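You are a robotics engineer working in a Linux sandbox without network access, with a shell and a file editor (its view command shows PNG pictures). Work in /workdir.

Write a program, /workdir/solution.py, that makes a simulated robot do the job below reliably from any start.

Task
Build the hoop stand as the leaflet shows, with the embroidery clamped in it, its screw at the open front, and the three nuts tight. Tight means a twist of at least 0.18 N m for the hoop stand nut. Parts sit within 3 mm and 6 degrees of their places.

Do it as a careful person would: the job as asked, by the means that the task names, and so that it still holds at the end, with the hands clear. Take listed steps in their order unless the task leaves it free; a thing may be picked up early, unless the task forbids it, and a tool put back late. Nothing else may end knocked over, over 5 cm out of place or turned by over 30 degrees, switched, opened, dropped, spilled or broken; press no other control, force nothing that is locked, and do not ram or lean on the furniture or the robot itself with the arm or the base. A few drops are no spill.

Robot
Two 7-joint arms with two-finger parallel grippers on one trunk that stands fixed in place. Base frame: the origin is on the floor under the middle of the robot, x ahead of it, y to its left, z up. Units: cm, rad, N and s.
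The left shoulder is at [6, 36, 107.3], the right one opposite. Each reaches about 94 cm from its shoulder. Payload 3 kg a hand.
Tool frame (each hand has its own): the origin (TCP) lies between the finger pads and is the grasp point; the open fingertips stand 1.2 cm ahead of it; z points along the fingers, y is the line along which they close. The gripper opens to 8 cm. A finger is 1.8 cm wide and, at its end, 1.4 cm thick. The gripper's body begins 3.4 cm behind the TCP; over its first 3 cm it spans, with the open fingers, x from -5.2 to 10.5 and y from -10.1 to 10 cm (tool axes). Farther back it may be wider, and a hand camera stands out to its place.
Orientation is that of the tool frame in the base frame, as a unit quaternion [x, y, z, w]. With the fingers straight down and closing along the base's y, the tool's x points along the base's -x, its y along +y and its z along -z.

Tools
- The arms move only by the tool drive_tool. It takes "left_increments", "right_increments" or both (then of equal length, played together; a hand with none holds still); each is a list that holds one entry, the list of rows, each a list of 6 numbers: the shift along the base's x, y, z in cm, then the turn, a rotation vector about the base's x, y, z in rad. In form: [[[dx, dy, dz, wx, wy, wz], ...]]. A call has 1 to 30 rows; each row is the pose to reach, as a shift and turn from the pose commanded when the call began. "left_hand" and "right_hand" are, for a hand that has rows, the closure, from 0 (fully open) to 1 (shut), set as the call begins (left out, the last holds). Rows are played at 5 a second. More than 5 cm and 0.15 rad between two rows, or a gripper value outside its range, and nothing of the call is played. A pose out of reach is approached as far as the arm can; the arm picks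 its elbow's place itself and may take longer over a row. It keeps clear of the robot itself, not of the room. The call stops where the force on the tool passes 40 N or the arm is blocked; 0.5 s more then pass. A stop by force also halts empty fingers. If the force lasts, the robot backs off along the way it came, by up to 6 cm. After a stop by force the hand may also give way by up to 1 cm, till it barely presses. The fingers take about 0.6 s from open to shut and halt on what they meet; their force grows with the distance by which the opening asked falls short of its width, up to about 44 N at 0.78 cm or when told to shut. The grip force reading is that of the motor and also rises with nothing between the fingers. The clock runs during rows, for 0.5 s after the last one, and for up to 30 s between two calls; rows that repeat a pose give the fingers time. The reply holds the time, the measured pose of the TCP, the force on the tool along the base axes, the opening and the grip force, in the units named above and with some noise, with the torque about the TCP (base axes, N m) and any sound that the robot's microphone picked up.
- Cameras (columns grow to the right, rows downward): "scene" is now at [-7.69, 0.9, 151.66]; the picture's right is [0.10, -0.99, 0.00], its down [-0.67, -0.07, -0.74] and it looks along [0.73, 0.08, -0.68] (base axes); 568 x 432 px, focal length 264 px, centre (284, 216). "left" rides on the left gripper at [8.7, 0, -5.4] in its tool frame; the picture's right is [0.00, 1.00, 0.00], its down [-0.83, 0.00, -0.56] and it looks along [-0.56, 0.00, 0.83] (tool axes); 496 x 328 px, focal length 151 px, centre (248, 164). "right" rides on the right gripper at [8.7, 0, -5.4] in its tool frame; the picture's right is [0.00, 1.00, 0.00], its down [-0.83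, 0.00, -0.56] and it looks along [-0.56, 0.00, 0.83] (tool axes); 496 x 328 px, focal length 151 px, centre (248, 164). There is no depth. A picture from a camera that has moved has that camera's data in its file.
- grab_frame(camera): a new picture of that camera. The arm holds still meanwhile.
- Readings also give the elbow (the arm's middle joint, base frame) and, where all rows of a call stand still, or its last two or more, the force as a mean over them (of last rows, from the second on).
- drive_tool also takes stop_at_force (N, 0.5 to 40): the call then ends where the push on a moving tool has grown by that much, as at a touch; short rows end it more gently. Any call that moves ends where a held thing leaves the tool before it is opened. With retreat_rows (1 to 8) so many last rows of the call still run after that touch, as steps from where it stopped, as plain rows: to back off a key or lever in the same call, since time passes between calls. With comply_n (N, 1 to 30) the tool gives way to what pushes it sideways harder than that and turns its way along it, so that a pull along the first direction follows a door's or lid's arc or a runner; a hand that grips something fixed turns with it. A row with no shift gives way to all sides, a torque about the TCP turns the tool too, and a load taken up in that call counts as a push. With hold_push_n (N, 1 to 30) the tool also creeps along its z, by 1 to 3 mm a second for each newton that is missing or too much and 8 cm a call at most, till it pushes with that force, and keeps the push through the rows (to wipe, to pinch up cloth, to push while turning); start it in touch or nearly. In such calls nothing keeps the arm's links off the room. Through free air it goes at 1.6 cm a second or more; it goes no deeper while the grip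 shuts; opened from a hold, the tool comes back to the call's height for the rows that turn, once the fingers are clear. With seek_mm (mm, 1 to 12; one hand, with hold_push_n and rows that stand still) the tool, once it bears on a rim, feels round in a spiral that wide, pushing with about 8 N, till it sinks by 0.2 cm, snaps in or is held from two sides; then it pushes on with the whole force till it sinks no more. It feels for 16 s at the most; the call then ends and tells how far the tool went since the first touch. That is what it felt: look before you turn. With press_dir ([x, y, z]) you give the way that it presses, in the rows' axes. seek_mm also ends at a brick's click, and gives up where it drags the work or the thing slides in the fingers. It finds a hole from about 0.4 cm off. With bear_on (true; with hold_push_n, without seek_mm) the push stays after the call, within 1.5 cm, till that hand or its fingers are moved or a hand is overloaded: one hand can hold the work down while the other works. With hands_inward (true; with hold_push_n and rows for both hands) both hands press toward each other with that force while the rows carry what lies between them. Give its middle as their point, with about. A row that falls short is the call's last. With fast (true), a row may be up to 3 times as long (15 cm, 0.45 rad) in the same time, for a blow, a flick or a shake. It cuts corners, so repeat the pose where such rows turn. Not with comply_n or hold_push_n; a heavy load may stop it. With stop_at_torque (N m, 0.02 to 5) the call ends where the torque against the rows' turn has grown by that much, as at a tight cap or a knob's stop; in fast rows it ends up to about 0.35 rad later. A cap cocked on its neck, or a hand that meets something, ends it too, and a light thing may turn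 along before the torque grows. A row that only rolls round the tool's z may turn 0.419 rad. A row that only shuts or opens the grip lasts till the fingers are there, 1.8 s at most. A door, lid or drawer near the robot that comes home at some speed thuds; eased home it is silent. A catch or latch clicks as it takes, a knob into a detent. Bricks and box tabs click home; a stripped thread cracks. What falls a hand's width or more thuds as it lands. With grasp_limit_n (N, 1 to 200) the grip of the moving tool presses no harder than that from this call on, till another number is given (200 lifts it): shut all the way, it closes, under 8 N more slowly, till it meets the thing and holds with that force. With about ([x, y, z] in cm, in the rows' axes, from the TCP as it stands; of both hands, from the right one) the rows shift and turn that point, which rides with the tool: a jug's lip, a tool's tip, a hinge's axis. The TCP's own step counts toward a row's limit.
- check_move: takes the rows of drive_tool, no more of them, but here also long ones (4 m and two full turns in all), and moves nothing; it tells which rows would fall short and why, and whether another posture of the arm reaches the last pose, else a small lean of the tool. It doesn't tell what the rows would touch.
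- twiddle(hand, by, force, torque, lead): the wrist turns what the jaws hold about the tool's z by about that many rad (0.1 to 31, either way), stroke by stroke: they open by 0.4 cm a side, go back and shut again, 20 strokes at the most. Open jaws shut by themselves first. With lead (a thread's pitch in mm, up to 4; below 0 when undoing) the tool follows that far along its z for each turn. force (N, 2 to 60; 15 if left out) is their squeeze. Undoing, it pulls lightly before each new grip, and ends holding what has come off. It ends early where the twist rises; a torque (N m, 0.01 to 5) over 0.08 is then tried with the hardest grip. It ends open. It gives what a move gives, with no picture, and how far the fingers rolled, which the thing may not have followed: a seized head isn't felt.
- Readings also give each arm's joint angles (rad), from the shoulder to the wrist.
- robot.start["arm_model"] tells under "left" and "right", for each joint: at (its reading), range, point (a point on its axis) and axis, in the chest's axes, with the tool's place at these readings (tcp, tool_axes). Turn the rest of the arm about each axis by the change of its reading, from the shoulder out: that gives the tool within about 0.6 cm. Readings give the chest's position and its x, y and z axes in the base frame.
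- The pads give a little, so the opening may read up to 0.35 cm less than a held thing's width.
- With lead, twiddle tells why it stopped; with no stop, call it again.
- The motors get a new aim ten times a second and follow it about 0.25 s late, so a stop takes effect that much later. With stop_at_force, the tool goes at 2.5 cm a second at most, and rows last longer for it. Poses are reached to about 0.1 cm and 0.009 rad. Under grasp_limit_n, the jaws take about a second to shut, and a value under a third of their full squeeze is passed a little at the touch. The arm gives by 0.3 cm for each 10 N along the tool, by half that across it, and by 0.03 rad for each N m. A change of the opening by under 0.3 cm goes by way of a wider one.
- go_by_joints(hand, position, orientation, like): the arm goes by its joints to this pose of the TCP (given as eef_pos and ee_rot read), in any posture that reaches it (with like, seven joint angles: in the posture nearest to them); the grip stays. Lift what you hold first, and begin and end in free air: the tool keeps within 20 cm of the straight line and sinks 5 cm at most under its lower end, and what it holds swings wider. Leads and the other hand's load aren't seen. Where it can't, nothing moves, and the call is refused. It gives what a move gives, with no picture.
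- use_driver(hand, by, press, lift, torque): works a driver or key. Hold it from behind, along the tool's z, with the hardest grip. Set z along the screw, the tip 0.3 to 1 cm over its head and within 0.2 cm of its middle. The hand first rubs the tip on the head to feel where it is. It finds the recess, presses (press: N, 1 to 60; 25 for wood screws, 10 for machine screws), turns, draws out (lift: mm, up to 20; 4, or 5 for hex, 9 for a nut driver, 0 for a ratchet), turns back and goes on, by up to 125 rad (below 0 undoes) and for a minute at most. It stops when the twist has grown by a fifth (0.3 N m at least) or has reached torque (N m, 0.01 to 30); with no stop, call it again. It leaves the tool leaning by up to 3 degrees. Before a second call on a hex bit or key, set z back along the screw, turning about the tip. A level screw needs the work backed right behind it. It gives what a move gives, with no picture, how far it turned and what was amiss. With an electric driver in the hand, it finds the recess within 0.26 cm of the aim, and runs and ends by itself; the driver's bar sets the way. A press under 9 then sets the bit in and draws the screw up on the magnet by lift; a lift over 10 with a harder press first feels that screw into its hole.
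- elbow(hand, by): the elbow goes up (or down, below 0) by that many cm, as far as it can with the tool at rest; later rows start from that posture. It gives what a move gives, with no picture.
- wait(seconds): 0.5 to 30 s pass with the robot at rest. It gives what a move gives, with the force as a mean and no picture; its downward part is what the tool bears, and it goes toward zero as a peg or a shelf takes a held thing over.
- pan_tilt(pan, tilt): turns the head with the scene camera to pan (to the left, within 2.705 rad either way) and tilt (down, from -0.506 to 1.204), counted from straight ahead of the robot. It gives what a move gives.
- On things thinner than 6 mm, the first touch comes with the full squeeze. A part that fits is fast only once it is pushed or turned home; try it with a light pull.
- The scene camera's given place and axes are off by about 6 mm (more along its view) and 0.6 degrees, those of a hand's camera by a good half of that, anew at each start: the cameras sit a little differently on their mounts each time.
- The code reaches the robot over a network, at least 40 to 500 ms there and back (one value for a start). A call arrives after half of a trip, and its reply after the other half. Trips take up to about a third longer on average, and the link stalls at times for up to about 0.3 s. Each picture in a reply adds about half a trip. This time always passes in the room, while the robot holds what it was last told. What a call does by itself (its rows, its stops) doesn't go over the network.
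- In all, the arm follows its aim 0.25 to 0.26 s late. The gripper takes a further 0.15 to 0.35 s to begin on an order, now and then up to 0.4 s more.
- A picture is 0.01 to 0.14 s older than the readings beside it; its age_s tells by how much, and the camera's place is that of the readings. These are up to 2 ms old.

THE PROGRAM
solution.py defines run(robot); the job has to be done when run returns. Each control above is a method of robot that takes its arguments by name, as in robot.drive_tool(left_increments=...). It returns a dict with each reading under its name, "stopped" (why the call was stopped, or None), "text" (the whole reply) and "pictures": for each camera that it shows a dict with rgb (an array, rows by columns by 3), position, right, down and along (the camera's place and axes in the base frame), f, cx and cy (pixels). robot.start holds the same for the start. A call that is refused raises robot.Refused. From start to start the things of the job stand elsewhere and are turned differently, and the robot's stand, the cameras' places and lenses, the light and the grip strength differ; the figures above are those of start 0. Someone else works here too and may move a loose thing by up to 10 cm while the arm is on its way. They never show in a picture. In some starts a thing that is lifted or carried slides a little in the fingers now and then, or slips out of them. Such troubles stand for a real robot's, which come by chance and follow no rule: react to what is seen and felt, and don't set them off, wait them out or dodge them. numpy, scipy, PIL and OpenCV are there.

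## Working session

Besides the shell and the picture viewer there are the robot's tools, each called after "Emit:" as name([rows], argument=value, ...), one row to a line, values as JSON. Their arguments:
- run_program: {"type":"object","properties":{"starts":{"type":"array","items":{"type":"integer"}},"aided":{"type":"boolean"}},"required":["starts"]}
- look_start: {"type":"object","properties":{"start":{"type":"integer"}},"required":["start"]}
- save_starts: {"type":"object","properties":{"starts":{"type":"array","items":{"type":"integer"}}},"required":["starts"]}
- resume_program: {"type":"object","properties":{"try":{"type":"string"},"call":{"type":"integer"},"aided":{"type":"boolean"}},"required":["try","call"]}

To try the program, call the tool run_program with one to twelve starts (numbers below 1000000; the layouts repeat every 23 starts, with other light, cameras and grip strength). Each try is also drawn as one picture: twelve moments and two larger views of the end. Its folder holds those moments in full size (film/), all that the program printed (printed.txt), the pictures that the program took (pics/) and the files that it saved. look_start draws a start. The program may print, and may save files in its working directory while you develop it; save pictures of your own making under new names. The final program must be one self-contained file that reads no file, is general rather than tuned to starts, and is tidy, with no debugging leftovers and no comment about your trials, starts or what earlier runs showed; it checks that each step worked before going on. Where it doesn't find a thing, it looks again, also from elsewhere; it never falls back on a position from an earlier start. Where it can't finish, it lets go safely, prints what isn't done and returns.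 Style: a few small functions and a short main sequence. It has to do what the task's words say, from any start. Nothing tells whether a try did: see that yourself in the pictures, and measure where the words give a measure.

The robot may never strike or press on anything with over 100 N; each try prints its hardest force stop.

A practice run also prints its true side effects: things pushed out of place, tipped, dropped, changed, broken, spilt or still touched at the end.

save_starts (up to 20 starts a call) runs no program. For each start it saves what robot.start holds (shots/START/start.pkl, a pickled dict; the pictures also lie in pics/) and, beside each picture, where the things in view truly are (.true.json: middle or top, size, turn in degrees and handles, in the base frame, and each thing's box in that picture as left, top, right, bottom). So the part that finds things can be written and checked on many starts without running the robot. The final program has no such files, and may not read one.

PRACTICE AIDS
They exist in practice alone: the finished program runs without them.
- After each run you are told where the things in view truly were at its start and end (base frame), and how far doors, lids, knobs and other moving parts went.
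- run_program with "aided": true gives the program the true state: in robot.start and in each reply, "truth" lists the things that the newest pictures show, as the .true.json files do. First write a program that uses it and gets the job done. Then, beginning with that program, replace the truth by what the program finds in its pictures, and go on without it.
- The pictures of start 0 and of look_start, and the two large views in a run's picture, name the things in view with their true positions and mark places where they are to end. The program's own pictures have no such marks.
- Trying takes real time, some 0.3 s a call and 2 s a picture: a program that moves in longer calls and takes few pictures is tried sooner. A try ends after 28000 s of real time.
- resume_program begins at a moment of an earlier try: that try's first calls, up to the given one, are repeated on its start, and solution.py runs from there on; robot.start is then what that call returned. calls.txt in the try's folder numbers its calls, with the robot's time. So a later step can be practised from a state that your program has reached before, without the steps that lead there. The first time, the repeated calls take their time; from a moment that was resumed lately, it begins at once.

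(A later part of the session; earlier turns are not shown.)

```bash
cd /workdir && cat src/c_view.py src/d_find.py
```

```text
# ---------------------------------------------------------------- pictures

# Ranges of log(red / green), log(blue / green) and log(green), all counted from the felt's.
COLOURS = {
    "pale wood": [(0.36, 0.7), (-0.33, 0.05), (0.15, 2)],
    "wood": [(0.38, 0.7), (-0.7, -0.05), (-0.3, 2)],
    "walnut": [(0.36, 0.85), (-0.4, 0.22), (-3, 0.2)],
    "brass": [(0.15, 0.9), (-4, -0.38), (-2, 2)],
    "steel": [(0.17, 0.39), (0.02, 0.4), (-1, 2)],
    "white": [(0.17, 0.39), (0.02, 0.4), (0.0, 2)],
    "purple": [(0.4, 1.2), (0.5, 2), (-3, 1)],
    "blue": [(-0.6, 0.25), (0.45, 2), (-3, 1)],
}


class View:
    """A picture of a hand camera. Its mount is the camera's true pose in its stated one."""

    def __init__(self, picture, hand, opening, mount):
        self.rgb = picture["rgb"].astype(np.float32)
        self.stated = pose(*picture["position"])
        axes = np.c_[picture["right"], picture["down"], picture["along"]]
        self.stated[:3, :3] = Rotation.from_matrix(axes).as_matrix()
        self.focal, self.centre = picture["f"], np.array([picture["cx"], picture["cy"]]) - 0.5
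        self.camera = self.stated @ mount
        self.open = self.unhidden(hand, opening)
        red, green, blue = cv2.split(cv2.GaussianBlur(self.rgb, (0, 0), 1) + 1)
        self.felt = ((green > 1.15 * red) & (green > 1.03 * blue)) * self.open
        felt = np.median(self.rgb[self.felt > 0], 0) if self.felt.sum() > 300 else np.array([67, 88, 72])
        self.even = ((self.rgb + 3) / (felt + 3)).astype(np.float32)
        self.shares = {}

    def share(self, *colours):
        """From 0 to 1 for each pixel: how well it has one of these colours."""
        for colour in set(colours) - set(self.shares):
            red, green, blue = cv2.split(np.log(cv2.GaussianBlur(self.even, (0, 0), 0.6)))
            inside = [np.minimum(value - low, high - value) / soft for value, (low, high), soft
                      in zip((red - green, blue - green, green), COLOURS[colour], (0.08, 0.12, 0.4))]
            self.shares[colour] = np.clip(np.min(inside, 0) + 0.5, 0, 1) * self.open
        return np.max([self.shares[colour] for colour in colours], 0)

    def unhidden(self, hand, opening):
        """1 where the gripper does not hide the scene."""
        mask = np.ones(self.rgb.shape[:2], np.float32)
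        pieces = [[(x, y, z) for x in (-2, 2) for y in (-11, 11) for z in (-3.7, -6)]]
        for side, (a, b) in itertools.product((-1, 1), itertools.pairwise(FINGER)):
            pieces.append([(x, side * (opening / 2 + y), z) for z, half, *across in (a, b)
                           for x in (-half, half) for y in across])
        for piece in pieces:
            corners = self.pixels(moved(hand, np.array(piece))).round().astype(np.int32)
            cv2.fillConvexPoly(mask, cv2.convexHull(corners), 0)
        return cv2.erode(mask, np.ones((5, 5)))

    def pixels(self, points):
        local = (points - self.camera[:3, 3]) @ self.camera[:3, :3]
        return self.centre + self.focal * local[..., :2] / np.maximum(local[..., 2:], 0.05)

    def ground(self, pixels, height):
        """Where the rays of these pixels meet a level plane."""
        rays = np.c_[(pixels - self.centre) / self.focal, np.ones(len(pixels))] @ self.camera[:3, :3].T
        return self.camera[:3, 3] + rays * (height - self.camera[2, 3]) / rays[:, 2:]

    def grain(self, points):
        """The length that one pixel covers on a level surface at these points."""
        rays = points - self.camera[:3, 3]
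        return (rays ** 2).sum(-1) / np.maximum(-rays[..., 2], 1) / self.focal


def sample(image, pixels, how=cv2.INTER_LINEAR):
    return cv2.remap(image, pixels.astype(np.float32), None, how)


def level_grid(frame, half, step, height=0.0):
    x, y = np.meshgrid(*(np.arange(-h, h, step) for h in half), indexing="ij")
    return moved(frame, np.stack([x, y, np.full_like(x, height)], -1))


def felt_matches(views, board, window):
    """For each pair of views, the pixels that show the same fibres of the felt."""
    step, half = 0.1, 12
    grid = level_grid(board, (20, 42), step)
    textures, usable = [], []
    for view in views:
        pixels = view.pixels(grid)
        grey = sample(np.log(view.rgb.sum(-1) + 10), pixels, cv2.INTER_CUBIC)
        textures.append(cv2.GaussianBlur(grey, (0, 0), 1.2) - cv2.GaussianBlur(grey, (0, 0), 4))
        felt = (sample(view.felt, pixels) > 0.5) & (view.grain(grid) < 0.3)
        usable.append(cv2.blur(felt.astype(np.float32), (2 * half + 9,) * 2) > 0.995)
    wide = half + window
    for a, b in itertools.combinations(range(len(views)), 2):
        here, there = [], []
        for i, j in wide + 16 * np.argwhere((usable[a] & usable[b])[wide:-wide:16, wide:-wide:16]):
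            match = cv2.matchTemplate(textures[b][i - wide:i + wide + 1, j - wide:j + wide + 1],
                                      textures[a][i - half:i + half + 1, j - half:j + half + 1],
                                      cv2.TM_CCOEFF_NORMED)
            u, v = np.unravel_index(match.argmax(), match.shape)
            if match[u, v] > 0.55 and 0 < min(u, v) and max(u, v) < 2 * window:
                shift = np.array([u + vertex(*match[u - 1:u + 2, v]), v + vertex(*match[u, v - 1:v + 2])])
                here.append(grid[i, j])
                there.append(grid[i, j] + board[:3, :2] @ (shift - window) * step)
        if here:
            yield views[a], views[a].pixels(np.array(here)), views[b], views[b].pixels(np.array(there))


def vertex(before, peak, after):
    """Where between three samples their parabola has its top."""
    return np.clip((after - before) / (2 * (2 * peak - before - after) + 1e-9), -1, 1)


def calibrate(views, board):
    """Finds the camera mount under which all views agree about the felt, and gives it to them."""
    def mismatch(values):
        for view in views:
            view.camera = view.stated @ pose(*values)
        return np.concatenate([a.ground(p, FELT) - b.ground(q, FELT) for a, p, b, q in pairs])[:, :2].ravel()

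    values = np.zeros(6)
    for window in (22, 6, 3):
        pairs = list(felt_matches(views, board, window))
        if sum(len(pair[1]) for pair in pairs) < 40:
            raise Setback("too little felt was seen to check the camera")
        for loss in ("soft_l1", "cauchy"):
            values = least_squares(mismatch, values, loss=loss, f_scale=0.03).x
        left = mismatch(values)
    DBG('cal', len(left) // 2, np.median(np.abs(left)).round(4), values.round(4))
    return pose(*values)


# ---------------------------------------------------------------- finding things

@functools.cache
def edges(kind):
    """Samples of the level edges: points, normals of the wall, and +1 on top or -1 below."""
    spacing = 0.35 if kind.radius > 5 else 0.15
    found = []
    for prism in (prism for prism in kind.body if prism.radius + prism.half[0] > 0.2):
        for inner in (False, True)[:1 + bool(prism.bore)]:
            points, normals = prism.rim(spacing, inner)
            found += [(points + UP * prism.top, normals, 1), (points + UP * prism.bottom, normals, -1)]
    for hole in kind.holes:
        points, normals = hole.rim(0.15)
        found.append((points + UP * hole.top, -normals, 1))
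    return [np.concatenate(part) for part in zip(*((p, n, np.full(len(p), f)) for p, n, f in found))]


def outline(thing, view, others):
    """The edges of a thing that a view shows: points in its frame, and outward normals in the picture."""
    eye = moved(inv(thing.pose), view.camera[None, :3, 3])[0]
    points, normals, faces = edges(thing.kind)
    rays = (eye - points) / norm(eye - points, axis=1, keepdims=True)
    wall, lid = (rays * normals).sum(1), rays[:, 2] * faces
    shown = (lid > 0.1) | (wall > 0.3)
    outward = np.where(lid[:, None] > 0.1, normals, UP * faces[:, None])
    found = [(points[shown], np.cross(UP, normals[shown]), outward[shown])]
    for prism in thing.kind.body:
        rim, normals = prism.rim(prism.radius / 30)
        facing = ((eye - rim) * normals).sum(1) > 0
        heights = np.arange(prism.bottom + 0.2, prism.top - 0.1, 0.15)[:, None]
        for k in np.flatnonzero(facing != np.roll(facing, 1)):
            side = np.cross(eye - rim[k], UP)
            side *= np.sign(side[:2] @ (rim[k, :2] - prism.at)) / norm(side)
            found.append((rim[k] + UP * heights, UP + 0 * heights, side + 0 * heights))
    points, along, outward = (np.concatenate(part) for part in zip(*found))
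    pixels, along, outward = (view.pixels(moved(thing.pose, points + 0.01 * d)) for d in (0, along, outward))
    normals = (along - pixels) @ [[0, 1], [-1, 0]]
    normals *= (np.sign((normals * (outward - pixels)).sum(1)) / (norm(normals, axis=1) + 1e-9))[:, None]
    rays = moved(thing.pose, points[:, None] + (eye - points)[:, None] * np.linspace(0.08, 0.85, 24)[:, None] ** 2)
    clear = gap(rays, [thing, *others], far=0.0).min(1) > -0.02
    clear &= sample(view.open, pixels[None] + 3 * normals * [[[1]], [[-1]]]).min(0) > 0.9
    return points[clear], normals[clear]


def nearest_edges(view, colours, pixels, normals, span):
    """How far along each normal the picture has an edge of such a colour, and how clear that is."""
    steps = np.arange(-span - 2, span + 2.1, 0.5)
    lines = pixels[:, None] + normals[:, None] * steps[:, None]
    tones = sample(view.even, lines, cv2.INTER_CUBIC) @ [[0.15, 1, 0], [0.15, -1, -0.7], [0.1, 0, 0.7]]
    slope = norm(tones[:, 5:-1] - tones[:, 2:-4] + tones[:, 4:-2] - tones[:, 1:-5], axis=-1)
    slope /= 2 * tones[..., 0].mean(1, keepdims=True) + 0.2
    own = sample(view.share(*colours), lines)
    peak = slope[:, 1:-1]
    worth = peak * (peak >= np.maximum(slope[:, :-2], slope[:, 2:])) * (own[:, :-8] + 0.03) * (1 - 0.6 * own[:, 8:])
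    worth *= 1 - 0.4 * (steps[4:-4] / span) ** 2
    rows, best = np.arange(len(lines)), worth.argmax(1)
    shift = steps[best + 4] + 0.5 * vertex(*(slope[rows, best + k] for k in range(3)))
    return shift, np.clip(worth[rows, best] / 0.1 - 0.2, 0, 1)


def fit(thing, views, others, play, frame=None, search=0.6):
    """Fits the thing's outline to the pictures. Returns its pose and the share of the outline that agrees.

    play says how freely it may shift along and turn about the frame's axes, in the order of pose().
    """
    frame = thing.pose if frame is None else frame
    rest, play, values = inv(frame) @ thing.pose, np.array(play, float), np.zeros(6)
    for stage, reach in enumerate(search * np.array([1, 0.7, 0.4, 0.2, 0.1])):
        now = Thing(thing.kind, frame @ pose(*values * play) @ rest)
        if stage in (0, 2):
            outlines = [(view, *outline(now, view, others)) for view in views]
        seen = []
        for view, points, normals in outlines:
            if len(points) > 5:
                pixels = view.pixels(moved(now.pose, points))
                span = int(np.clip(reach * view.focal / distance(view.camera, now.pose) + 1, 2, 16))
                shift, worth = nearest_edges(view, thing.kind.colours, pixels, normals, span)
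                seen.append((view, points, normals, pixels + normals * shift[:, None], worth, span + 0 * worth))
        if not seen:
            return thing.pose, 0.0
        worth, span = (np.concatenate([entry[k] for entry in seen]) for k in (4, 5))
        for softness in (0.6, 0.4, 0.25, 0.25):
            trials = frame @ pose(*((values + 1e-3 * np.eye(7, 6, -1)) * play).T) @ rest
            errors = np.concatenate([((view.pixels(moved(trials, points)) - found) * normals).sum(-1)
                                     for view, points, normals, found, *_ in seen], 1)
            slopes = (errors[1:] - errors[0]) / 1e-3
            weighted = slopes * 0.5 * worth / (1 + (errors[0] / (softness * span)) ** 2)
            values -= np.linalg.solve(weighted @ slopes.T + np.eye(6), weighted @ errors[0] + values)
    DBGFIT(locals())
    return frame @ pose(*values * play) @ rest, float((worth * (np.abs(errors[0]) < 1)).sum() / (len(worth) + 8))


def consensus(views, grid, image):
    """The mean of what the views show at the points of a grid, the sharper ones counting more."""
    total = weight = 1e-3
    for view in views:
        pixels, sharpness = view.pixels(grid), view.grain(grid) ** -2
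        total = total + sharpness * sample(image(view), pixels)
        weight = weight + sharpness * sample(view.open, pixels)
    return (total / (weight + 0.05)).astype(np.float32)


def find_board(views):
    grid = level_grid(pose(78, 0, FELT), (35, 70), 0.2)
    felt = (consensus(views, grid, lambda view: view.felt) > 0.35).astype(np.uint8)
    points = grid[cv2.morphologyEx(felt, cv2.MORPH_OPEN, np.ones((7, 7))) > 0]
    if len(points) < 1000:
        raise Setback("the felt board is not in sight")
    (x, y), _, angle = cv2.minAreaRect(points[:, :2].astype(np.float32))
    return Thing(BOARD, pose(x, y, FELT, wrapped(np.radians(angle), np.pi / 2)))


def guesses(kind, views, board, rest):
    """Likely poses of things of a kind that rest in this way (a pose over the board's middle)."""
    step, lying = 0.2, lies(rest)
    level = rest[2, 3] + rest[2, 2] * kind.level
    grid = level_grid(board @ pose(-2, 2), (22, 54), step, level)
    folds = 1 if lying else kind.folds
    yaws = np.arange(0, 2 * np.pi / folds - 0.01, np.radians(7.5)) if folds else [0.0]
    size = round((kind.height / 2 if lying else kind.radius) / step) + 5.49
    patch = level_grid(pose(step / 2, step / 2), (size * step, size * step), step, level)
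    scores = np.zeros((len(yaws), *grid.shape[:2]), np.float32)
    for colour, weight, prisms in kind.signs or [(kind.colours[0], 1, kind.body)]:
        votes = np.maximum(consensus(views, grid, lambda view: view.share(colour) - view.felt), 0)
        for score, yaw in zip(scores, yaws):
            local = moved(inv(pose(yaw=yaw) @ rest), patch)
            gaps = np.min([prism.gap(local) for prism in prisms], 0)
            inside, around = gaps <= 0, (gaps > 0.3) & (gaps < 0.9)
            score += weight * cv2.filter2D(votes, -1, inside / inside.sum() - around / around.sum())
    best, turn = scores.max(0), scores.argmax(0)
    peaks = np.argwhere((best == cv2.dilate(best, np.ones((13, 13)))) & (best > 0.15))
    peaks = sorted(map(tuple, peaks), key=lambda peak: -best[peak])[:2 * kind.count]
    return [pose(*grid[peak][:2], FELT, heading(board[:2, 0]) + yaws[turn[peak]]) @ rest for peak in peaks]


def nearest_views(views, point, count=5):
    showing = [view for view in views if sample(view.open, view.pixels(point[None, None]))[0, 0] > 0.5]
    return sorted(showing, key=lambda view: view.grain(point))[:count]


def thickness(kind):
    """The height of the axis of a part that lies on its side."""
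    return max(prism.half[0] + prism.radius for prism in kind.body)


def rested(thing):
    """The thing's pose set level on the surface that it is nearly on, if there is one."""
    kind, where = thing.kind, thing.pose
    if lies(where):
        turn, lift = pose(yaw=heading(where[:3, 2]), pitch=np.pi / 2), thickness(kind)
    else:
        turn, lift = pose(yaw=heading(where[:3, 0])), kind.height / 2
    x, y, z = middle(thing)
    floor = min([TABLE, FELT, FELT + 2] + [FELT + 0.6] * (kind is DISC), key=lambda floor: abs(z - lift - floor))
    if kind is RING or abs(z - lift - floor) > 0.33 or turn[:3, 2] @ where[:3, 2] < np.cos(0.3 / kind.radius):
        return where
    return pose(x, y, floor + lift) @ turn @ pose(z=-kind.height / 2)


def track(thing, views, things, search=0.3):
    """Corrects the pose of a thing from pictures. Tells whether they show it about there."""
    kind = thing.kind
    play = [search, search, 0.01, 0.05 if kind.folds or lies(thing.pose) else 0, 0, 0]
    if kind is RING:
        play[2], play[4], play[5] = 0.1, 0.02, 0.02
    others = [other for other in things if other is not thing]
    where, support = fit(thing, views, others, play, pose(*middle(thing)), search)
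    DBG('track', thing, where, support)
    if support > 0.45:
        thing.pose = where
    return support > 0.45


def find(kind, count, views, known, hints):
    """Up to so many things of a kind, apart from the known ones, of which the board is the first."""
    board, found = known[0].pose, []
    rests = [pose(z=floor + 0.4 * (kind in (RING, DISC))) for floor in (0, 2)]
    if kind.rolls:
        rests[1:1] = [pose(-kind.height / 2, 0, floor + thickness(kind), pitch=np.pi / 2) for floor in (0, -1, 2)]
    first = hints + [board @ pose(*home) for home in kind.homes]
    for batch in itertools.chain([first], (guesses(kind, views, board, rest) for rest in rests)):
        rated = []
        for where in batch:
            thing, lean = Thing(kind, where), 0.1 if kind.offset else 0.02
            play = (0.5, 0.5, 0.7, 0.1 if kind.folds or lies(where) else 0, lean, lean)
            for search in (0.5 if batch is first else 1.2, 0.4):
                near = nearest_views(views, middle(thing))
                thing.pose, support = fit(thing, near, known + found, play, pose(*middle(thing)), search)
            thing.pose = rested(thing)
            rated.append((support, thing))
        for support, thing in sorted(rated, key=lambda entry: -entry[0]):
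            core = moved(thing.pose, hull(kind))
            DBG('guess', thing, thing.pose, support)
            if support > 0.55 and np.mean(gap(core, known + found) < -0.3) < 0.15 \
                    and all(norm(middle(thing) - middle(other)) > 1 for other in known[1:] + found):
                track(thing, nearest_views(views, middle(thing)), known + found)
                found.append(thing)
            if len(found) == count:
                return found
    return found
```

```bash
cd /workdir && cat src/e_plan.py
```

```text
# ---------------------------------------------------------------- planning

TILTS = 0.15 * np.arange(-7, 8)
TURNS = np.radians(np.arange(0, 360, 15))


@functools.cache
def hand_shape(opening):
    """Points on the gripper, and how much a distance counts at each. The fingertips may come closest."""
    fingers = [(x, side * (opening / 2 + y), z) for side in (-1, 1) for x in (-0.9, 0, 0.9)
               for z, *across in ((0.7, 0, 0.7, 1.4), (-0.7, 0, 1.5), (-2.1, 0.5, 2.3)) for y in across]
    body = list(itertools.product((-2.2, -0.7, 0.7, 2.2), np.linspace(-10.3, 10.3, 16), (-3.5,)))
    body += itertools.product((-2.4, 2.4), np.linspace(-10.3, 10.3, 14), (-5.5, -7.5, -9.5))
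    body += itertools.product((-4.4, 0, 4.4), (-3, -1, 1, 3), (-11.3, -14))
    body += itertools.product((-2.4, 2.4), (-9.3, -7, -5, 5, 7, 9.3), (-12, -15))
    body += itertools.product((-5.2, -3.7), (-1.5, 0, 1.5), (-4.8, -8))
    body += [(x, y, z) for x, z in ((7.7, -5.8), (9.5, -4.5), (10.3, -5.6), (10.9, -6.8), (9.5, -8.2), (6, -8), (4, -9))
             for y in (-1.3, 0, 1.3)]
    return np.array(fingers + body), np.array([1.0] * len(fingers) + [0.6] * len(body))


def ease(arm, poses, opening, things):
    """How easily the arm takes these poses among the things: 1 with room to spare, below 0 not at all."""
    spare, joints = arm.posture(poses)
    rating = np.minimum(spare / 3, 1)
    within = rating > 0
    points, worth = hand_shape(round(opening, 1))
    room = np.minimum((gap(moved(poses[within], points), things) * worth).min(-1),
                      (gap(joints[within], things, far=8).min(-1) - 5.2) / 2)
    rating[within] = np.minimum(rating[within], (room - 0.3) / 0.5)
    return rating


def route(arm, start, goal, things, opening, load=None):
    """The corners of a free way up, across and down to the goal, or None. load: points that the tool carries."""
    def is_free(corners, room):
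        poses = np.array(arm.between(corners, 1.2, 0.1))
        points, _ = hand_shape(round(opening, 1))
        points = points if load is None else np.concatenate([points, load])
        return ease(arm, poses, opening, things).min() > 0 and gap(moved(poses, points), things).min() > room

    def drawn_in(where):
        out = (where[:3, 3] - arm.shoulder) * (1, 1, 0)
        return pose(*out * (min(64 / norm(out), 1) - 1)) @ where

    for detour in (False, True):
        for height in max(start[2, 3], goal[2, 3]) + np.arange(0, 24, 2.0):
            up, over = raised(start, height - start[2, 3]), raised(goal, height - goal[2, 3])
            across = [up, drawn_in(up), drawn_in(over), over] if detour else [up, over]
            if is_free(across, 2.0) and is_free([start, up], 0.2) and is_free([over, goal], 0.2):
                return across + [goal]
    return None


def grasps(kind):
    """The tool's poses in a part's frame, by side of the part, tilt and turn."""
    sides = np.array([-1, 1] if kind.offset else [0])[:, None, None]
    tilts = TILTS[:, None]
    heights = kind.tips + 1.2 * np.cos(tilts) + 0.9 * np.abs(np.sin(tilts))
    return pose(yaw=TURNS) @ tool(0, sides * kind.offset, heights, 0, tilts)


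def grasp_at(kind, where, grasp):
    """The tool's pose for a grasp; a lying part is taken by the pads' lower ends."""
    return raised(where @ grasp, max(0.6, 1.6 - thickness(kind)) if lies(where) else 0)


def ready(poses):
    """Where the hand looks from before it closes in, and where it draws back to."""
    return raised(poses, 2.2) @ pose(z=-4)


def opening_for(kind):
    return kind.width + 1.8


def ease_at_part(arm, poses, kind, where, things):
    """How easily the open hand gets to these poses at a part and away again."""
    things = things + [Thing(kind, where)]
    rating = np.where((np.abs(poses[..., 2, 1]) < 0.2) & (poses[..., 2, 2] < -0.45), 1.0, -1.0)
    for stop in (poses, ready(poses), raised(poses, 2.2)):
        left = rating > 0
        if left.any():
            rating[left] = np.minimum(rating[left], ease(arm, stop[left], opening_for(kind), things))
    return rating


def awkwardness(arm, poses):
    away = arm.coordinates(poses)[..., 3] - heading(poses[..., :3, 3] - arm.shoulder)
    return 0.15 * np.arccos(np.clip(-poses[..., 2, 2], -1, 1)) + 0.03 * np.abs(away)


def alike(kind):
    """The steps of TURNS after which a part looks the same."""
    return np.arange(0, len(TURNS), len(TURNS) // kind.folds if kind.folds else 1)


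def hover(kind, target):
    return raised(target, kind.entry + (2.6 if kind is HOOP else 1.5))


def plan_move(arms, part, goal, things):
    """An arm, the part's pose and a grasp with which it can be taken from there to the goal, or None."""
    kind, local, options = part.kind, grasps(part.kind), []
    others = [thing for thing in things if thing is not part]
    either_end = lies(part.pose) and not kind.folds
    for arm in arms:
        puts = ease_at_part(arm, goal @ local, kind, goal, others)
        puts = np.where(puts > 0, np.sqrt(np.abs(puts)) - awkwardness(arm, goal @ local), -9)
        puts = np.array([np.roll(puts, -step, -1) for step in alike(kind)])
        for where in [part.pose] + [part.pose @ pose(z=kind.height, pitch=np.pi)] * int(either_end):
            tools = grasp_at(kind, where, local)
            takes = ease_at_part(arm, tools, kind, where, others) if puts.max() > -9 else puts[0]
            total = np.where(takes > 0, np.sqrt(np.abs(takes)) - awkwardness(arm, tools), -9) + puts.max(0)
            options += [(total[at], arm, where, local[at], TURNS[alike(kind)[puts.argmax(0)[at]]])
                        for at in map(tuple, np.argwhere(total > -3))]
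    for _, arm, where, grasp, turn in sorted(options, key=lambda option: -option[0])[:12]:
        take = grasp_at(kind, where, grasp)
        load = moved(inv(take) @ where, hull(kind))
        put = goal @ pose(yaw=turn) @ inv(where) @ take
        way = route(arm, ready(take), hover(kind, put), others, kind.width, load)
        if way and route(arm, arm.pose, ready(take), things, opening_for(kind)):
            DBG('plan', arm, take, put, _)
            return arm, where, grasp
    return None


def plan_put(arm, goal, things):
    """The goal turned so that the arm can set its load there as it holds it, or None."""
    kind = arm.load.kind
    goals = goal @ pose(yaw=TURNS[alike(kind)])
    tools = goals @ inv(arm.hold)
    rating = ease_at_part(arm, tools, kind, goal, things)
    best = np.argmax(np.where(rating > 0, np.sqrt(np.abs(rating)) - awkwardness(arm, tools), rating - 9))
    return goals[best] if rating[best] > -0.3 else None


def free_spots(part, goal, things, keep_clear=np.zeros((1, 3))):
    """Free places on the felt where a part can wait on its way to the goal, the best first."""
    kind, others = part.kind, [thing for thing in things if thing is not part]
    points = level_grid(things[0].pose, (15 - kind.radius, 37.5 - kind.radius), 1.0).reshape(-1, 3)
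    yaws = heading(goal[:3, 0]) + np.radians([0, 60, -60, 105, -105] if kind is HOOP else [0])
    spots = pose(*points.T, yaws[:, None]).reshape(-1, 4, 4)
    fixtures = Thing(Kind("fixtures", 1, BOARD.body[2:]), things[0].pose)
    room = gap(moved(spots, hull(kind)), [fixtures] + others[1:]).min(-1)
    room = np.minimum(room, KDTree(keep_clear).query(spots[:, :3, 3] + UP * kind.height / 2)[0] - kind.radius - 1)
    worth = room - 0.03 * distance(spots, part.pose) - 0.06 * distance(spots, goal) - 0.05 * spots[:, 0, 3]
    chosen = []
    for spot in spots[room > 0.9][np.argsort(-worth[room > 0.9])]:
        if all(distance(spot, other) > 4 or spot[:3, 0] @ other[:3, 0] < 0.9 for other in chosen):
            chosen.append(spot)
    return chosen[:25]


def plan_slide(arms, base, things):
    """How to slide the base between both hands so that its far holes are within reach.

    Returns the cost, the shift, the two hands' poses and the points that all this sweeps over.
    """
    holes = moved(base.pose, np.c_[MORTISES + PIN_HOLES, np.zeros(5)])
    shifts = level_grid(pose(-7), (10, 14), 0.5).reshape(-1, 3)
    reach = np.min([norm((holes + shifts[:, None] - arm.shoulder)[..., :2], axis=-1) for arm in arms], 0)
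    costs = np.maximum(reach.max(1), 84) + 0.15 * norm(shifts, axis=1) + 1.0 * shifts.any(1)
    apart = [Thing(Kind("fixtures", 1, BOARD.body[2:]), things[0].pose)]
    apart += [thing for thing in things[1:] if thing is not base and thing.slot is None]
    rim = moved(base.pose, hull(BASE))
    needed = np.minimum(gap(rim, apart) - 0.05, 0.7)
    quarters = round(heading(base.pose[:3, 0]) / (np.pi / 2))
    frame, half = base.pose @ pose(yaw=-quarters * np.pi / 2), (8.9 if quarters % 2 else 11)
    yaws, tilts = np.arange(4)[:, None] * np.pi / 2, TILTS[3:-3]
    for index in np.argsort(costs):
        way = np.linspace(0, 1, int(norm(shifts[index]) / 1.5) + 2)[:, None] * shifts[index]
        if not shifts[index].any():
            return costs[index], None, None, None
        if (gap(rim + way[:, None], apart) < needed).any():
            continue
        for along in (-5.5, -3, 0):
            hands, swept = [], [rim + way[:, None]]
            for arm in arms:
                tools = (frame @ tool(along, arm.side * (half + 2.3), 1.9, yaws, tilts)).reshape(-1, 4, 4)
                tools = tools[tools[:, 1, 0] * arm.side > -0.6]
                rating = ease(arm, pose(*way[[0, len(way) // 2, -1]].T)[:, None] @ tools, 0, things).min(0)
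                if rating.max() > 0:
                    hands.append(tools[np.argmax(np.where(rating > 0, rating - awkwardness(arm, tools), -9))])
                    swept.append(moved(hands[-1], hand_shape(0)[0]) + way[:, None])
            if len(hands) == 2:
                return costs[index], shifts[index], hands, np.concatenate(swept, 1).reshape(-1, 3)


def plan_strokes(arms, nut, things):
    """The arm, its tilt, and the yaws at which its strokes on a nut begin and end."""
    others, options = [thing for thing in things if thing is not nut], []
    where = raised(pose(*nut.pose[:3, 3]), 13.25 - nut.slot[2, 3])
    for arm in arms:
        ratings = ease_at_part(arm, where @ grasps(NUT)[0], NUT, where, others)
        for (tilt, rating), start, count in itertools.product(zip(TILTS, ratings), range(len(TURNS)), range(3, 12)):
            least = np.roll(rating, -start)[:count].min()
            if least > 0:
                worth = np.log(count - 1) + np.log(least + 0.2) - 1.5 * abs(tilt) + 0.05 * np.cos(TURNS[start] + count / 8)
                options.append((worth, arm, tilt, TURNS[start] + (count - 1) * TURNS[1], TURNS[start]))
    if not options:
        raise Setback("a nut is out of reach")
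    DBG('strokes', max(options, key=lambda option: option[0]))
    return max(options, key=lambda option: option[0])[1:]
```

```bash
cd /workdir && cat src/f_job.py; cat build.sh dev_rec.py dev_log.py
```

```text
# ---------------------------------------------------------------- the job

KINDS = [BASE, HOOP, RING, LEG, PURPLE, BLUE, PIN, DISC, NUT]
STEPS = [*((PIN, pose(*at, 0.5)) for at in PIN_HOLES),
         (PURPLE, pose(*PIN_HOLES[0], 2.0)), (BLUE, pose(*PIN_HOLES[1], 2.0)),
         *((LEG, pose(*at, 0.7)) for at in MORTISES),
         (RING, pose(*RING_CENTRE, 10.0)), (HOOP, pose(*RING_CENTRE, 10.97)),
         *((DISC, pose(*at, 12.35)) for at in MORTISES),
         *((NUT, pose(*at, 13.8)) for at in MORTISES)]

# Where the hands look at the board from: ahead of its middle, out to their side, yaw outwards, tilt.
LOOKOUTS = [(-12, 33, 0, -0.2), (-6, 22, 1.2, 0.1), (-8, 8, -0.3, 0), (-6, 20, -1.7, 0),
            (-1, 8, -3.1, -0.5), (-1, 30, -2.9, -0.4), (-10, 24, -2.6, -0.2)]
PITCH, TIGHT = 0.1, 0.25


class Job:
    def __init__(self, robot):
        self.robot = robot
        self.arms = [Arm(robot, "left"), Arm(robot, "right")]
        self.things = []    # all that is known and in no hand, the board first
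        self.views = []     # the pictures of the last survey
        self.base = None
        self.tight = []

    # -- knowing where things are

    def built(self, kind, slot):
        return next((thing for thing in self.things if thing.kind is kind and thing.slot is not None
                     and norm(thing.slot[:2, 3] - slot[:2, 3]) < 1), None)

    def follow_base(self):
        for thing in self.things:
            if thing.slot is not None:
                thing.pose = self.base.pose @ thing.slot

    def survey(self):
        """Looks at the board from all sides and finds the base and every part that is still loose."""
        if not self.things:
            for arm in self.arms:
                arm.move(raised(arm.pose, max(0, 102 - arm.pose[2, 3])), arm.rest, opening=8)
            self.things = [find_board([arm.look() for arm in self.arms])]
        board, self.views = self.things[0].pose, []
        for arm in (arm for arm in self.arms if not arm.load):
            views = []
            for x, y, yaw, tilt in LOOKOUTS:
                lookout = board @ tool(x, y * arm.side, 20, yaw * arm.side, tilt)
                while arm.posture(lookout)[0] < 1.5 and lookout[0, 3] > 60:
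                    lookout = pose(-1) @ lookout
                self.travel(arm, lookout, 8)
                views.append(arm.look())
            if self.base is None:
                arm.mount = calibrate(views, board)
            self.views += views
        if self.base is None:
            self.things[0] = find_board(self.views)
        self.find_things()

    def find_things(self):
        before, built = self.things, [thing for thing in self.things if thing.slot is not None]
        known = before[:1]
        for kind in KINDS:
            taken = built + [arm.load for arm in self.arms if arm.load]
            count = kind.count - sum(thing.kind is kind for thing in taken)
            hints = [thing.pose for thing in before if thing.kind is kind and thing.slot is None]
            found = find(kind, count, self.views, known, hints) if count else []
            known += found
            if kind is BASE:
                if not found:
                    raise Setback("the base is not in sight")
                self.base = found[0]
                self.follow_base()
                known += built
        self.things = known
        DBG('things', self)

    def check_base(self, view, arm):
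        held = [Thing(arm.load.kind, arm.pose @ arm.hold)] if arm.load else []
        if not track(self.base, [view], self.things + held, search=0.6):
            raise Setback("the base is not where it was")
        self.follow_base()

    # -- moving things

    def travel(self, arm, goal, opening=None):
        """Takes the hand to the goal through free air, after sending the other hand to its rest."""
        for other in self.arms:
            if other is not arm and goal is not arm.rest and distance(other.pose, other.rest) > 3:
                self.travel(other, other.rest)
        self.go(arm, goal, opening)

    def go(self, arm, goal, opening=None):
        load = moved(arm.hold, hull(arm.load.kind)) if arm.load else None
        for lift in (0, 2, 5):
            start = raised(arm.pose, lift)
            way = route(arm, start, goal, self.things, arm.width if opening is None else opening, load)
            if way:
                break
        else:
            raise Setback(f"the {arm.name} hand has no free way")
        if arm.move(start, *way, opening=opening) or distance(arm.pose, goal) > 1:
            raise Setback(f"the {arm.name} hand did not get through")

    def check_grip(self, arm):
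        if not -0.45 < arm.width - arm.load.kind.width < 0.5:
            name, arm.load = arm.load.kind.name, None
            raise Setback(f"the {name} is not in the fingers")

    def take(self, part, arm, where, grasp):
        kind, part.pose = part.kind, where
        self.travel(arm, ready(grasp_at(kind, where, grasp)), opening_for(kind))
        view = arm.look()
        if not track(part, [view], self.things) and not track(part, [view], self.things, search=1.0):
            raise Setback(f"the {kind.name} is not where it was")
        if kind.homes and not lies(where):
            part.pose = where
            track(part, [view, *nearest_views([v for v in self.views if v in arm.views], middle(part))], self.things)
        target = grasp_at(kind, part.pose, grasp)
        if arm.move(raised(target, 2.2), raised(target, 0.3), step=0.5, stop_at_force=6):
            arm.move(raised(arm.pose, 3))
            raise Setback(f"the hand met something over the {kind.name}")
        arm.settle(target)
        error = inv(arm.pose) @ target
        arm.grip(0)
        if not -0.45 < arm.width - kind.width < 0.3:
            self.let_go(arm, kind)
            raise Setback(f"the fingers missed the {kind.name}")
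        arm.load, part.slot = part, None
        arm.hold = pose(error[0, 3], 0, error[2, 3], pitch=error[0, 2]) @ inv(target) @ part.pose
        self.things.remove(part)
        DBG('held', arm, 'gripped')
        arm.move(raised(arm.pose, 2.2), ready(arm.pose), step=0.7)
        DBG('held', arm, 'lifted')
        self.check_grip(arm)

    def let_go(self, arm, kind):
        arm.grip(max(opening_for(kind), arm.width + 1))
        arm.move(raised(arm.pose, 2.2), ready(arm.pose), step=1.0)

    def check_hold(self, arm, view):
        """Sees how the part sits in the fingers now."""
        self.check_grip(arm)
        held = Thing(arm.load.kind, arm.pose @ arm.hold)
        _, unmoved = fit(held, [view], self.things, (0.005, 0.02, 0.005, 0.001, 0.001, 0.002), arm.pose, 0.1)
        where, support = fit(held, [view], self.things, (0.1, 0.02, 0.1, 0.003, 0.05, 0.003), arm.pose, 0.6)
        DBG('hold', arm, where, unmoved, support)
        if support > max(unmoved + 0.1, 0.45) or (held.kind.offset and support > 0.45):
            arm.hold = inv(arm.pose) @ where

    def lower(self, arm, goal, entry, drop=0.0):
        """Lowers the load into the goal from over its rim. Tells how far short it stays."""
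        target = goal @ inv(arm.hold)
        arm.settle(raised(target, entry + 0.3), arm.hold[:3, 3])
        DBG('over', arm, goal, self)
        arm.move(raised(arm.pose, target[2, 3] + (drop or -0.3) - arm.pose[2, 3]), step=0.15, stop_at_force=3)
        DBG('down', arm, goal, self)
        return arm.pose[2, 3] - target[2, 3] - drop

    def release(self, arm, goal):
        part, where = arm.load, arm.pose @ arm.hold
        part.pose = pose(*where[:2, 3] - goal[:2, 3]) @ goal
        arm.load = None
        self.things.append(part)
        self.let_go(arm, part.kind)
        return part

    def set_down(self, arm, spot):
        kind, goal = arm.load.kind, plan_put(arm, spot, self.things)
        if goal is None:
            raise Setback(f"the {kind.name} cannot be set down there")
        self.travel(arm, hover(kind, goal @ inv(arm.hold)))
        self.check_hold(arm, arm.look())
        self.lower(arm, goal, 1.5)
        self.release(arm, goal)

    def build_in(self, arm, slot):
        """Sets the load into its place on the base and checks that it sits there."""
        kind, goal = arm.load.kind, plan_put(arm, self.base.pose @ slot, self.things)
        if goal is None:
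            raise Setback(f"the place of the {kind.name} is out of reach")
        slot = inv(self.base.pose) @ goal
        self.travel(arm, hover(kind, goal @ inv(arm.hold)))
        for attempt in range(4):
            view = arm.look()
            self.check_hold(arm, view)
            self.check_base(view, arm)
            goal = self.base.pose @ slot
            short = self.lower(arm, goal, kind.entry, kind.drop)
            if short > 0.6 * kind.entry and attempt:
                height = arm.pose[2, 3]
                arm.drive([arm.pose] * 4, hold_push_n=8, seek_mm=4, press_dir=[0, 0, -1])
                short -= height - arm.pose[2, 3]
                DBG('down', arm, goal, self)
            if short < min(0.6 * kind.entry, 0.5):
                break
            arm.move(raised(arm.pose, kind.entry + 1.5 - short), step=0.5)
        else:
            raise Setback(f"the {kind.name} does not go into its place")
        self.check_grip(arm)
        part = self.release(arm, goal)
        view = arm.look()
        self.check_base(view, arm)
        if not track(part, [view], self.things):
            raise Setback(f"the {kind.name} did not stay in its place")
        DBG('placed', part, self.base.pose @ slot, self)
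        part.slot = slot

    def fetch(self, kind, goal):
        """Takes a loose part so that it can go to the goal, by way of a free spot where that is needed."""
        for _ in range(3):
            loose = [thing for thing in self.things if thing.kind is kind and thing.slot is None]
            loose.sort(key=lambda part: distance(part.pose, goal))
            for part in loose:
                plan = plan_move(self.arms, part, goal, self.things)
                if plan:
                    self.take(part, *plan)
                    return plan[0]
            if not any(self.relay(part, goal) for part in loose):
                break
        raise Setback(f"no {kind.name} is in sight and within reach")

    def relay(self, part, goal):
        others = [thing for thing in self.things if thing is not part]
        for spot in free_spots(part, goal, self.things):
            plan = plan_move(self.arms, Thing(part.kind, spot), goal, others) \
                and plan_move(self.arms, part, spot, self.things)
            if plan:
                self.take(part, *plan)
                self.set_down(plan[0], spot)
                return True
        return False

    def put_aside(self, part, swept):
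        for spot in free_spots(part, self.base.pose, self.things, swept):
            plan = plan_move(self.arms, part, spot, self.things)
            if plan:
                self.take(part, *plan)
                return self.set_down(plan[0], spot)
        raise Setback(f"the {part.kind.name} is in the way of the base")

    def draw_base_near(self):
        """Slides the base between both hands till its far holes are within reach."""
        for _ in range(6):
            small = [thing for thing in self.things if thing.kind in (PURPLE, BLUE, NUT) and thing.slot is None]
            cost, shift, hands, _ = plan_slide(self.arms, self.base, self.things)
            best, _, _, swept = plan_slide(self.arms, self.base, [t for t in self.things if t not in small])
            DBG('slide', cost, best, shift)
            if best < cost - 0.7:
                self.put_aside(min(small, key=lambda part: gap(swept, [part]).min()), swept)
            elif shift is None:
                return
            else:
                self.slide_base(shift, inv(self.base.pose) @ hands)

    def slide_base(self, shift, grips):
        for arm in self.arms:
            self.go(arm, arm.rest, 0)
        for arm, grip in zip(self.arms, grips):
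            self.go(arm, raised(self.base.pose @ grip, 7))
        for arm, grip in zip(self.arms, grips):
            self.check_base(arm.look(), arm)
            if arm.move(raised(self.base.pose @ grip, 3), self.base.pose @ grip, step=0.5, stop_at_force=6):
                arm.move(raised(arm.pose, 4))
                raise Setback("the hand met something beside the base")
        left, right = self.arms
        between = left.pose[:3, 3] - right.pose[:3, 3]
        steps = np.r_[np.zeros(6), np.linspace(0, 1, 24)][:, None] * shift
        reply = self.robot.drive_tool(**left.rows(pose(*steps.T) @ left.pose), **right.rows(pose(*steps.T) @ right.pose),
                                      hands_inward=True, hold_push_n=12, about=(between / 2).tolist())
        self.base.pose = pose(*shift) @ self.base.pose
        for arm in self.arms:
            arm.read(reply)
            away = pose(*between / norm(between) * arm.side * 0.7) @ arm.pose
            arm.move(away, raised(away, 9), step=1.0)
        views = [arm.look() for arm in self.arms]
        if not track(self.base, views, self.things, search=2.0) or not track(self.base, views, self.things):
            raise Setback("the base did not follow the hands")
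        self.follow_base()

    def tighten(self, nut):
        """Runs the nut down stroke by stroke and draws it tight, by the twist that the wrist feels."""
        arm, tilt, first, last = plan_strokes(self.arms, nut, self.things)
        height = NUT.tips + 1.2 * np.cos(tilt) + 0.9 * abs(np.sin(tilt))
        self.travel(arm, ready(tool(*nut.pose[:3, 3] + UP * height, first, tilt)), opening_for(NUT))
        view = arm.look()
        self.check_base(view, arm)
        if not track(nut, [view], self.things):
            nut.slot = None
            raise Setback("the nut is not on its stud")
        centre = nut.pose[:2, 3].copy()

        def at(yaw):
            return tool(*centre, FELT + nut.slot[2, 3] + height, yaw, tilt)

        arm.move(raised(at(first), 2.2), step=1.0)
        arm.settle(at(first))
        twists = [0.0]
        for _ in range(int(9 * 2 * np.pi / (first - last))):
            arm.move(at(first))
            arm.settle(at(first))
            arm.grip(0)
            if abs(arm.width - NUT.width) > 0.4:
                break
            yaw = arm.coordinates(arm.pose)[3]
            stopped = arm.move(raised(at(last), -PITCH * (first - last) / (2 * np.pi)), stop_at_torque=0.12)
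            turned = yaw - arm.coordinates(arm.pose)[3]
            nut.slot[2, 3] = max(nut.slot[2, 3] - PITCH * turned / (2 * np.pi), 13.25)
            DBG('stroke', arm, turned, stopped)
            while (stopped or arm.twist > 0.12) and turned < first - last and min(twists[-2:]) < TIGHT:
                turned += 0.05
                arm.drive([at(first - turned)] * 4)
                twists.append(arm.twist)
                stopped = stopped and (len(twists) % 6 > 0)
                DBG('stroke', arm, turned, stopped)
            if min(twists[-2:]) >= TIGHT or sum(twist > 0.2 for twist in twists) > 8:
                self.tight.append(nut)
                break
            arm.grip(opening_for(NUT))
        self.let_go(arm, NUT)
        if nut not in self.tight:
            raise Setback("the nut did not get tight")

    def next_step(self):
        """Does the next thing that the leaflet asks for. Tells whether there was one."""
        open_steps = [(kind, slot) for kind, slot in STEPS if not self.built(kind, slot)]
        slack = [thing for thing in self.things
                 if thing.kind is NUT and thing.slot is not None and thing not in self.tight]
        if not open_steps and not slack:
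            return False
        arm = next((arm for arm in self.arms if arm.load), None)
        if not arm and len(open_steps) == len(STEPS):
            self.draw_base_near()
        if open_steps:
            kind = open_steps[0][0]
            slot = max((slot for same, slot in open_steps if same is kind), key=self.remoteness)
            DBG('step', kind, slot)
            self.build_in(arm or self.fetch(kind, self.base.pose @ slot), slot)
        else:
            self.tighten(min(slack, key=lambda nut: self.remoteness(nut.slot)))
        return True

    def remoteness(self, slot):
        return min(norm((self.base.pose @ slot)[:2, 3] - arm.shoulder[:2]) for arm in self.arms)


def run(robot):
    job = Job(robot)
    for _ in range(6):
        try:
            job.survey()
            while job.next_step():
                pass
            break
        except Setback as setback:
            print("Trying again:", setback)
    for arm in job.arms:
        job.go(arm, arm.rest)
    DBG('end', job)
#!/bin/bash
# ./build.sh dev  -> logging build;  ./build.sh -> final build
cd /workdir
if [ "$1" = dev ]; then cat src/*.py dev_rec.py dev_log.py > solution.py; else cat src/*.py | grep -vE '^\s*DBG(FIT)?\(' > solution.py; fi
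python3 -c "import runpy; runpy.run_path('solution.py')" && wc -l solution.py


import pickle as _pickle
class Recorder:
    def __init__(s, robot):
        s._r = robot; s.start = robot.start; s.Refused = robot.Refused; s.n = 0; s.tag = ''; s.last = robot.start; s.truth = robot.start.get('truth', [])
        s.f = open('rec.pkl', 'wb'); s.k = 0; s.g = open('notes.pkl', 'wb'); s.seen = set()
    def note(s, d): _pickle.dump(d, s.g); s.g.flush()
    def __getattr__(s, name):
        fn = getattr(s._r, name)
        def call(**kw):
            s.n += 1
            r = fn(**kw)
            if 'truth' in r: s.truth = r['truth']
            if 'left_width' in r: s.last = r
            for l in r['text'].split('\n'):
                if ('sound' in l or 'heard' in l or 'hardest' in l or 'stops so far' in l) and (l not in s.seen or 'so far' not in l): s.seen.add(l); print('%4d NOTE' % s.n, l[:160])
            if r.get('stopped') and name == 'drive_tool': print('%4d STOP' % s.n, str(r['stopped'])[:130])
            if name == 'grab_frame':
                c = kw['camera']
                _pickle.dump(dict(k=s.k, n=s.n, tag=s.tag, cam=c, pic=r['pictures'][c], truth=r.get('truth'), last={k: v for k, v in s.last.items() if k.startswith(c) or k == 't'}), s.f); s.f.flush(); s.k += 1
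            return r
        return call


np.set_printoptions(suppress=True, precision=2, linewidth=200)
NAMES={'base':'stand base','pin':'pin','purple reel':'purple','blue reel':'blue','leg':'leg','seat ring':'ring','hoop':'beaded','disc':'disc','nut':'stand nut'}
def true_pose(kind,t):
    y=np.radians(t['yaw']+90); c=np.array(t['centre'],float)
    c[:2]+=np.array([np.cos(y),np.sin(y)])*{'seat ring':-.95,'hoop':.6}.get(kind.name,0)
    return pose(*c,y)
def err(kind,P,T):
    best=None
    for t in T:
        if NAMES[kind.name] not in t['name']: continue
        Q=true_pose(kind,t); d=moved(P,np.array([[0,0,kind.height/2]]))[0]-Q[:3,3]
        e=np.r_[d,np.degrees(wrapped(heading(P[:2,0])-heading(Q[:2,0]),2*np.pi/kind.folds)) if kind.folds else 0,np.degrees(np.arccos(min(1,P[2,2])))-t['tilt']]
        if best is None or norm(d)<norm(best[:3]): best=e
    return best if best is not None else np.full(5,99.)
REC=[]
def DBGFIT(l): pass
def _f(v): return '['+' '.join('%.2f'%x for x in v)+']'
def _e(kind,P):
    e=err(kind,P,REC[0].truth); return '' if e[0]==99 else 'err(%.2f %.2f %.2f y%.0f t%.0f)'%tuple(e)
def _rel(kind,slot):
    T=REC[0].truth; b=[t for t in T if 'stand base' in t['name']]
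    if not b: return ''
    e=err(kind,true_pose(BASE,b[0])@pose(z=-1)@slot,T); return 'TRUE-rel(%.2f %.2f %.2f y%.0f t%.0f)'%tuple(-e)
def DBG(what,*a):
    R=REC[0]; h='%4d %5.0fs p%d %s'%(R.n,R.last['t'],R.k-1,what)
    if what in('track','guess'): print(h,a[0].kind.name,_f(a[1][:3,3]),'moved %.2f'%distance(a[0].pose,a[1]),'sup %.2f'%a[2],'lying'*int(lies(a[1])),_e(a[0].kind,a[1]))
    elif what=='things': print(h,len(a[0].things),'; '.join('%s %s'%(t.kind.name[:4],np.round(t.pose[:3,3],1)) for t in a[0].things if t.slot is None))
    elif what=='plan': print(h,a[0].name,_f(a[0].coordinates(a[1])),_f(a[0].coordinates(a[2])),'%.2f'%a[3])
    elif what=='held': print(h,a[1],a[0].load.kind.name,'w',a[0].width,_e(a[0].load.kind,a[0].pose@a[0].hold),'elbow',a[0].elbow.round())
    elif what=='hold':
        d=inv(a[0].pose)@a[1]@inv(a[0].hold); k=a[0].load.kind
        print(h,k.name,'sup %.2f -> %.2f'%a[2:4],'shift',_f(d[:3,3]),'rot',_f(np.degrees(Rotation.from_matrix(d[:3,:3]).as_rotvec())),'old',_e(k,a[0].pose@a[0].hold),'new',_e(k,a[1]))
        R.note(dict(what='hold',k=R.k-1,kind=k.name,hold=a[0].hold,mount=a[0].mount))
    elif what in('over','down'): print(h,a[0].load.kind.name,_f((a[0].pose@a[0].hold-a[1])[:3,3]),'f',a[0].force,'w',a[0].width,_rel(a[0].load.kind,inv(a[2].base.pose)@a[1]))
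    elif what=='placed': print(h,a[0].kind.name,'seen',_f((a[0].pose-a[1])[:3,3]),_rel(a[0].kind,inv(a[2].base.pose)@a[1]))
    elif what=='step': print(h,a[0].name,_f(a[1][:3,3]),'-----------'); R.tag=a[0].name
    elif what=='stroke':
        T=R.truth; n=min([t for t in T if 'stand nut' in t['name']],key=lambda t:norm(t['centre']-a[0].pose[:3,3]),default=None)
        print(h,'%.2f'%a[1],_f(a[0].pose[:3,3]),'twist',a[0].twist,'f',a[0].force,'w',a[0].width,n and (n['centre'],n['yaw']),_rel(HOOP,pose(*RING_CENTRE,10.97)),str(a[2])[:40] if a[2] else '')
    elif what=='strokes': print(h,a[0][1].name,np.round(a[0][2:],2))
    elif what=='end':
        R.grab_frame(camera='scene') if R.truth else 0
        for kind,slot in STEPS: print(h,kind.name,_rel(kind,slot))
        print(h,[l for l in R.last['text'].split('\n') if 'so far' in l])
    else: print(h,*a)
_run=run
def run(robot):
    import sys,traceback
    REC.append(Recorder(robot)); out=sys.stdout; sys.stdout=open('log.txt','w',buffering=1)
    try: _run(REC[0])
    except Exception: traceback.print_exc(file=sys.stdout); raise
    finally:
        sys.stdout.close(); sys.stdout=out
        print(''.join(l for l in open('log.txt') if not l[:4].strip().isdigit())[-700:])
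```

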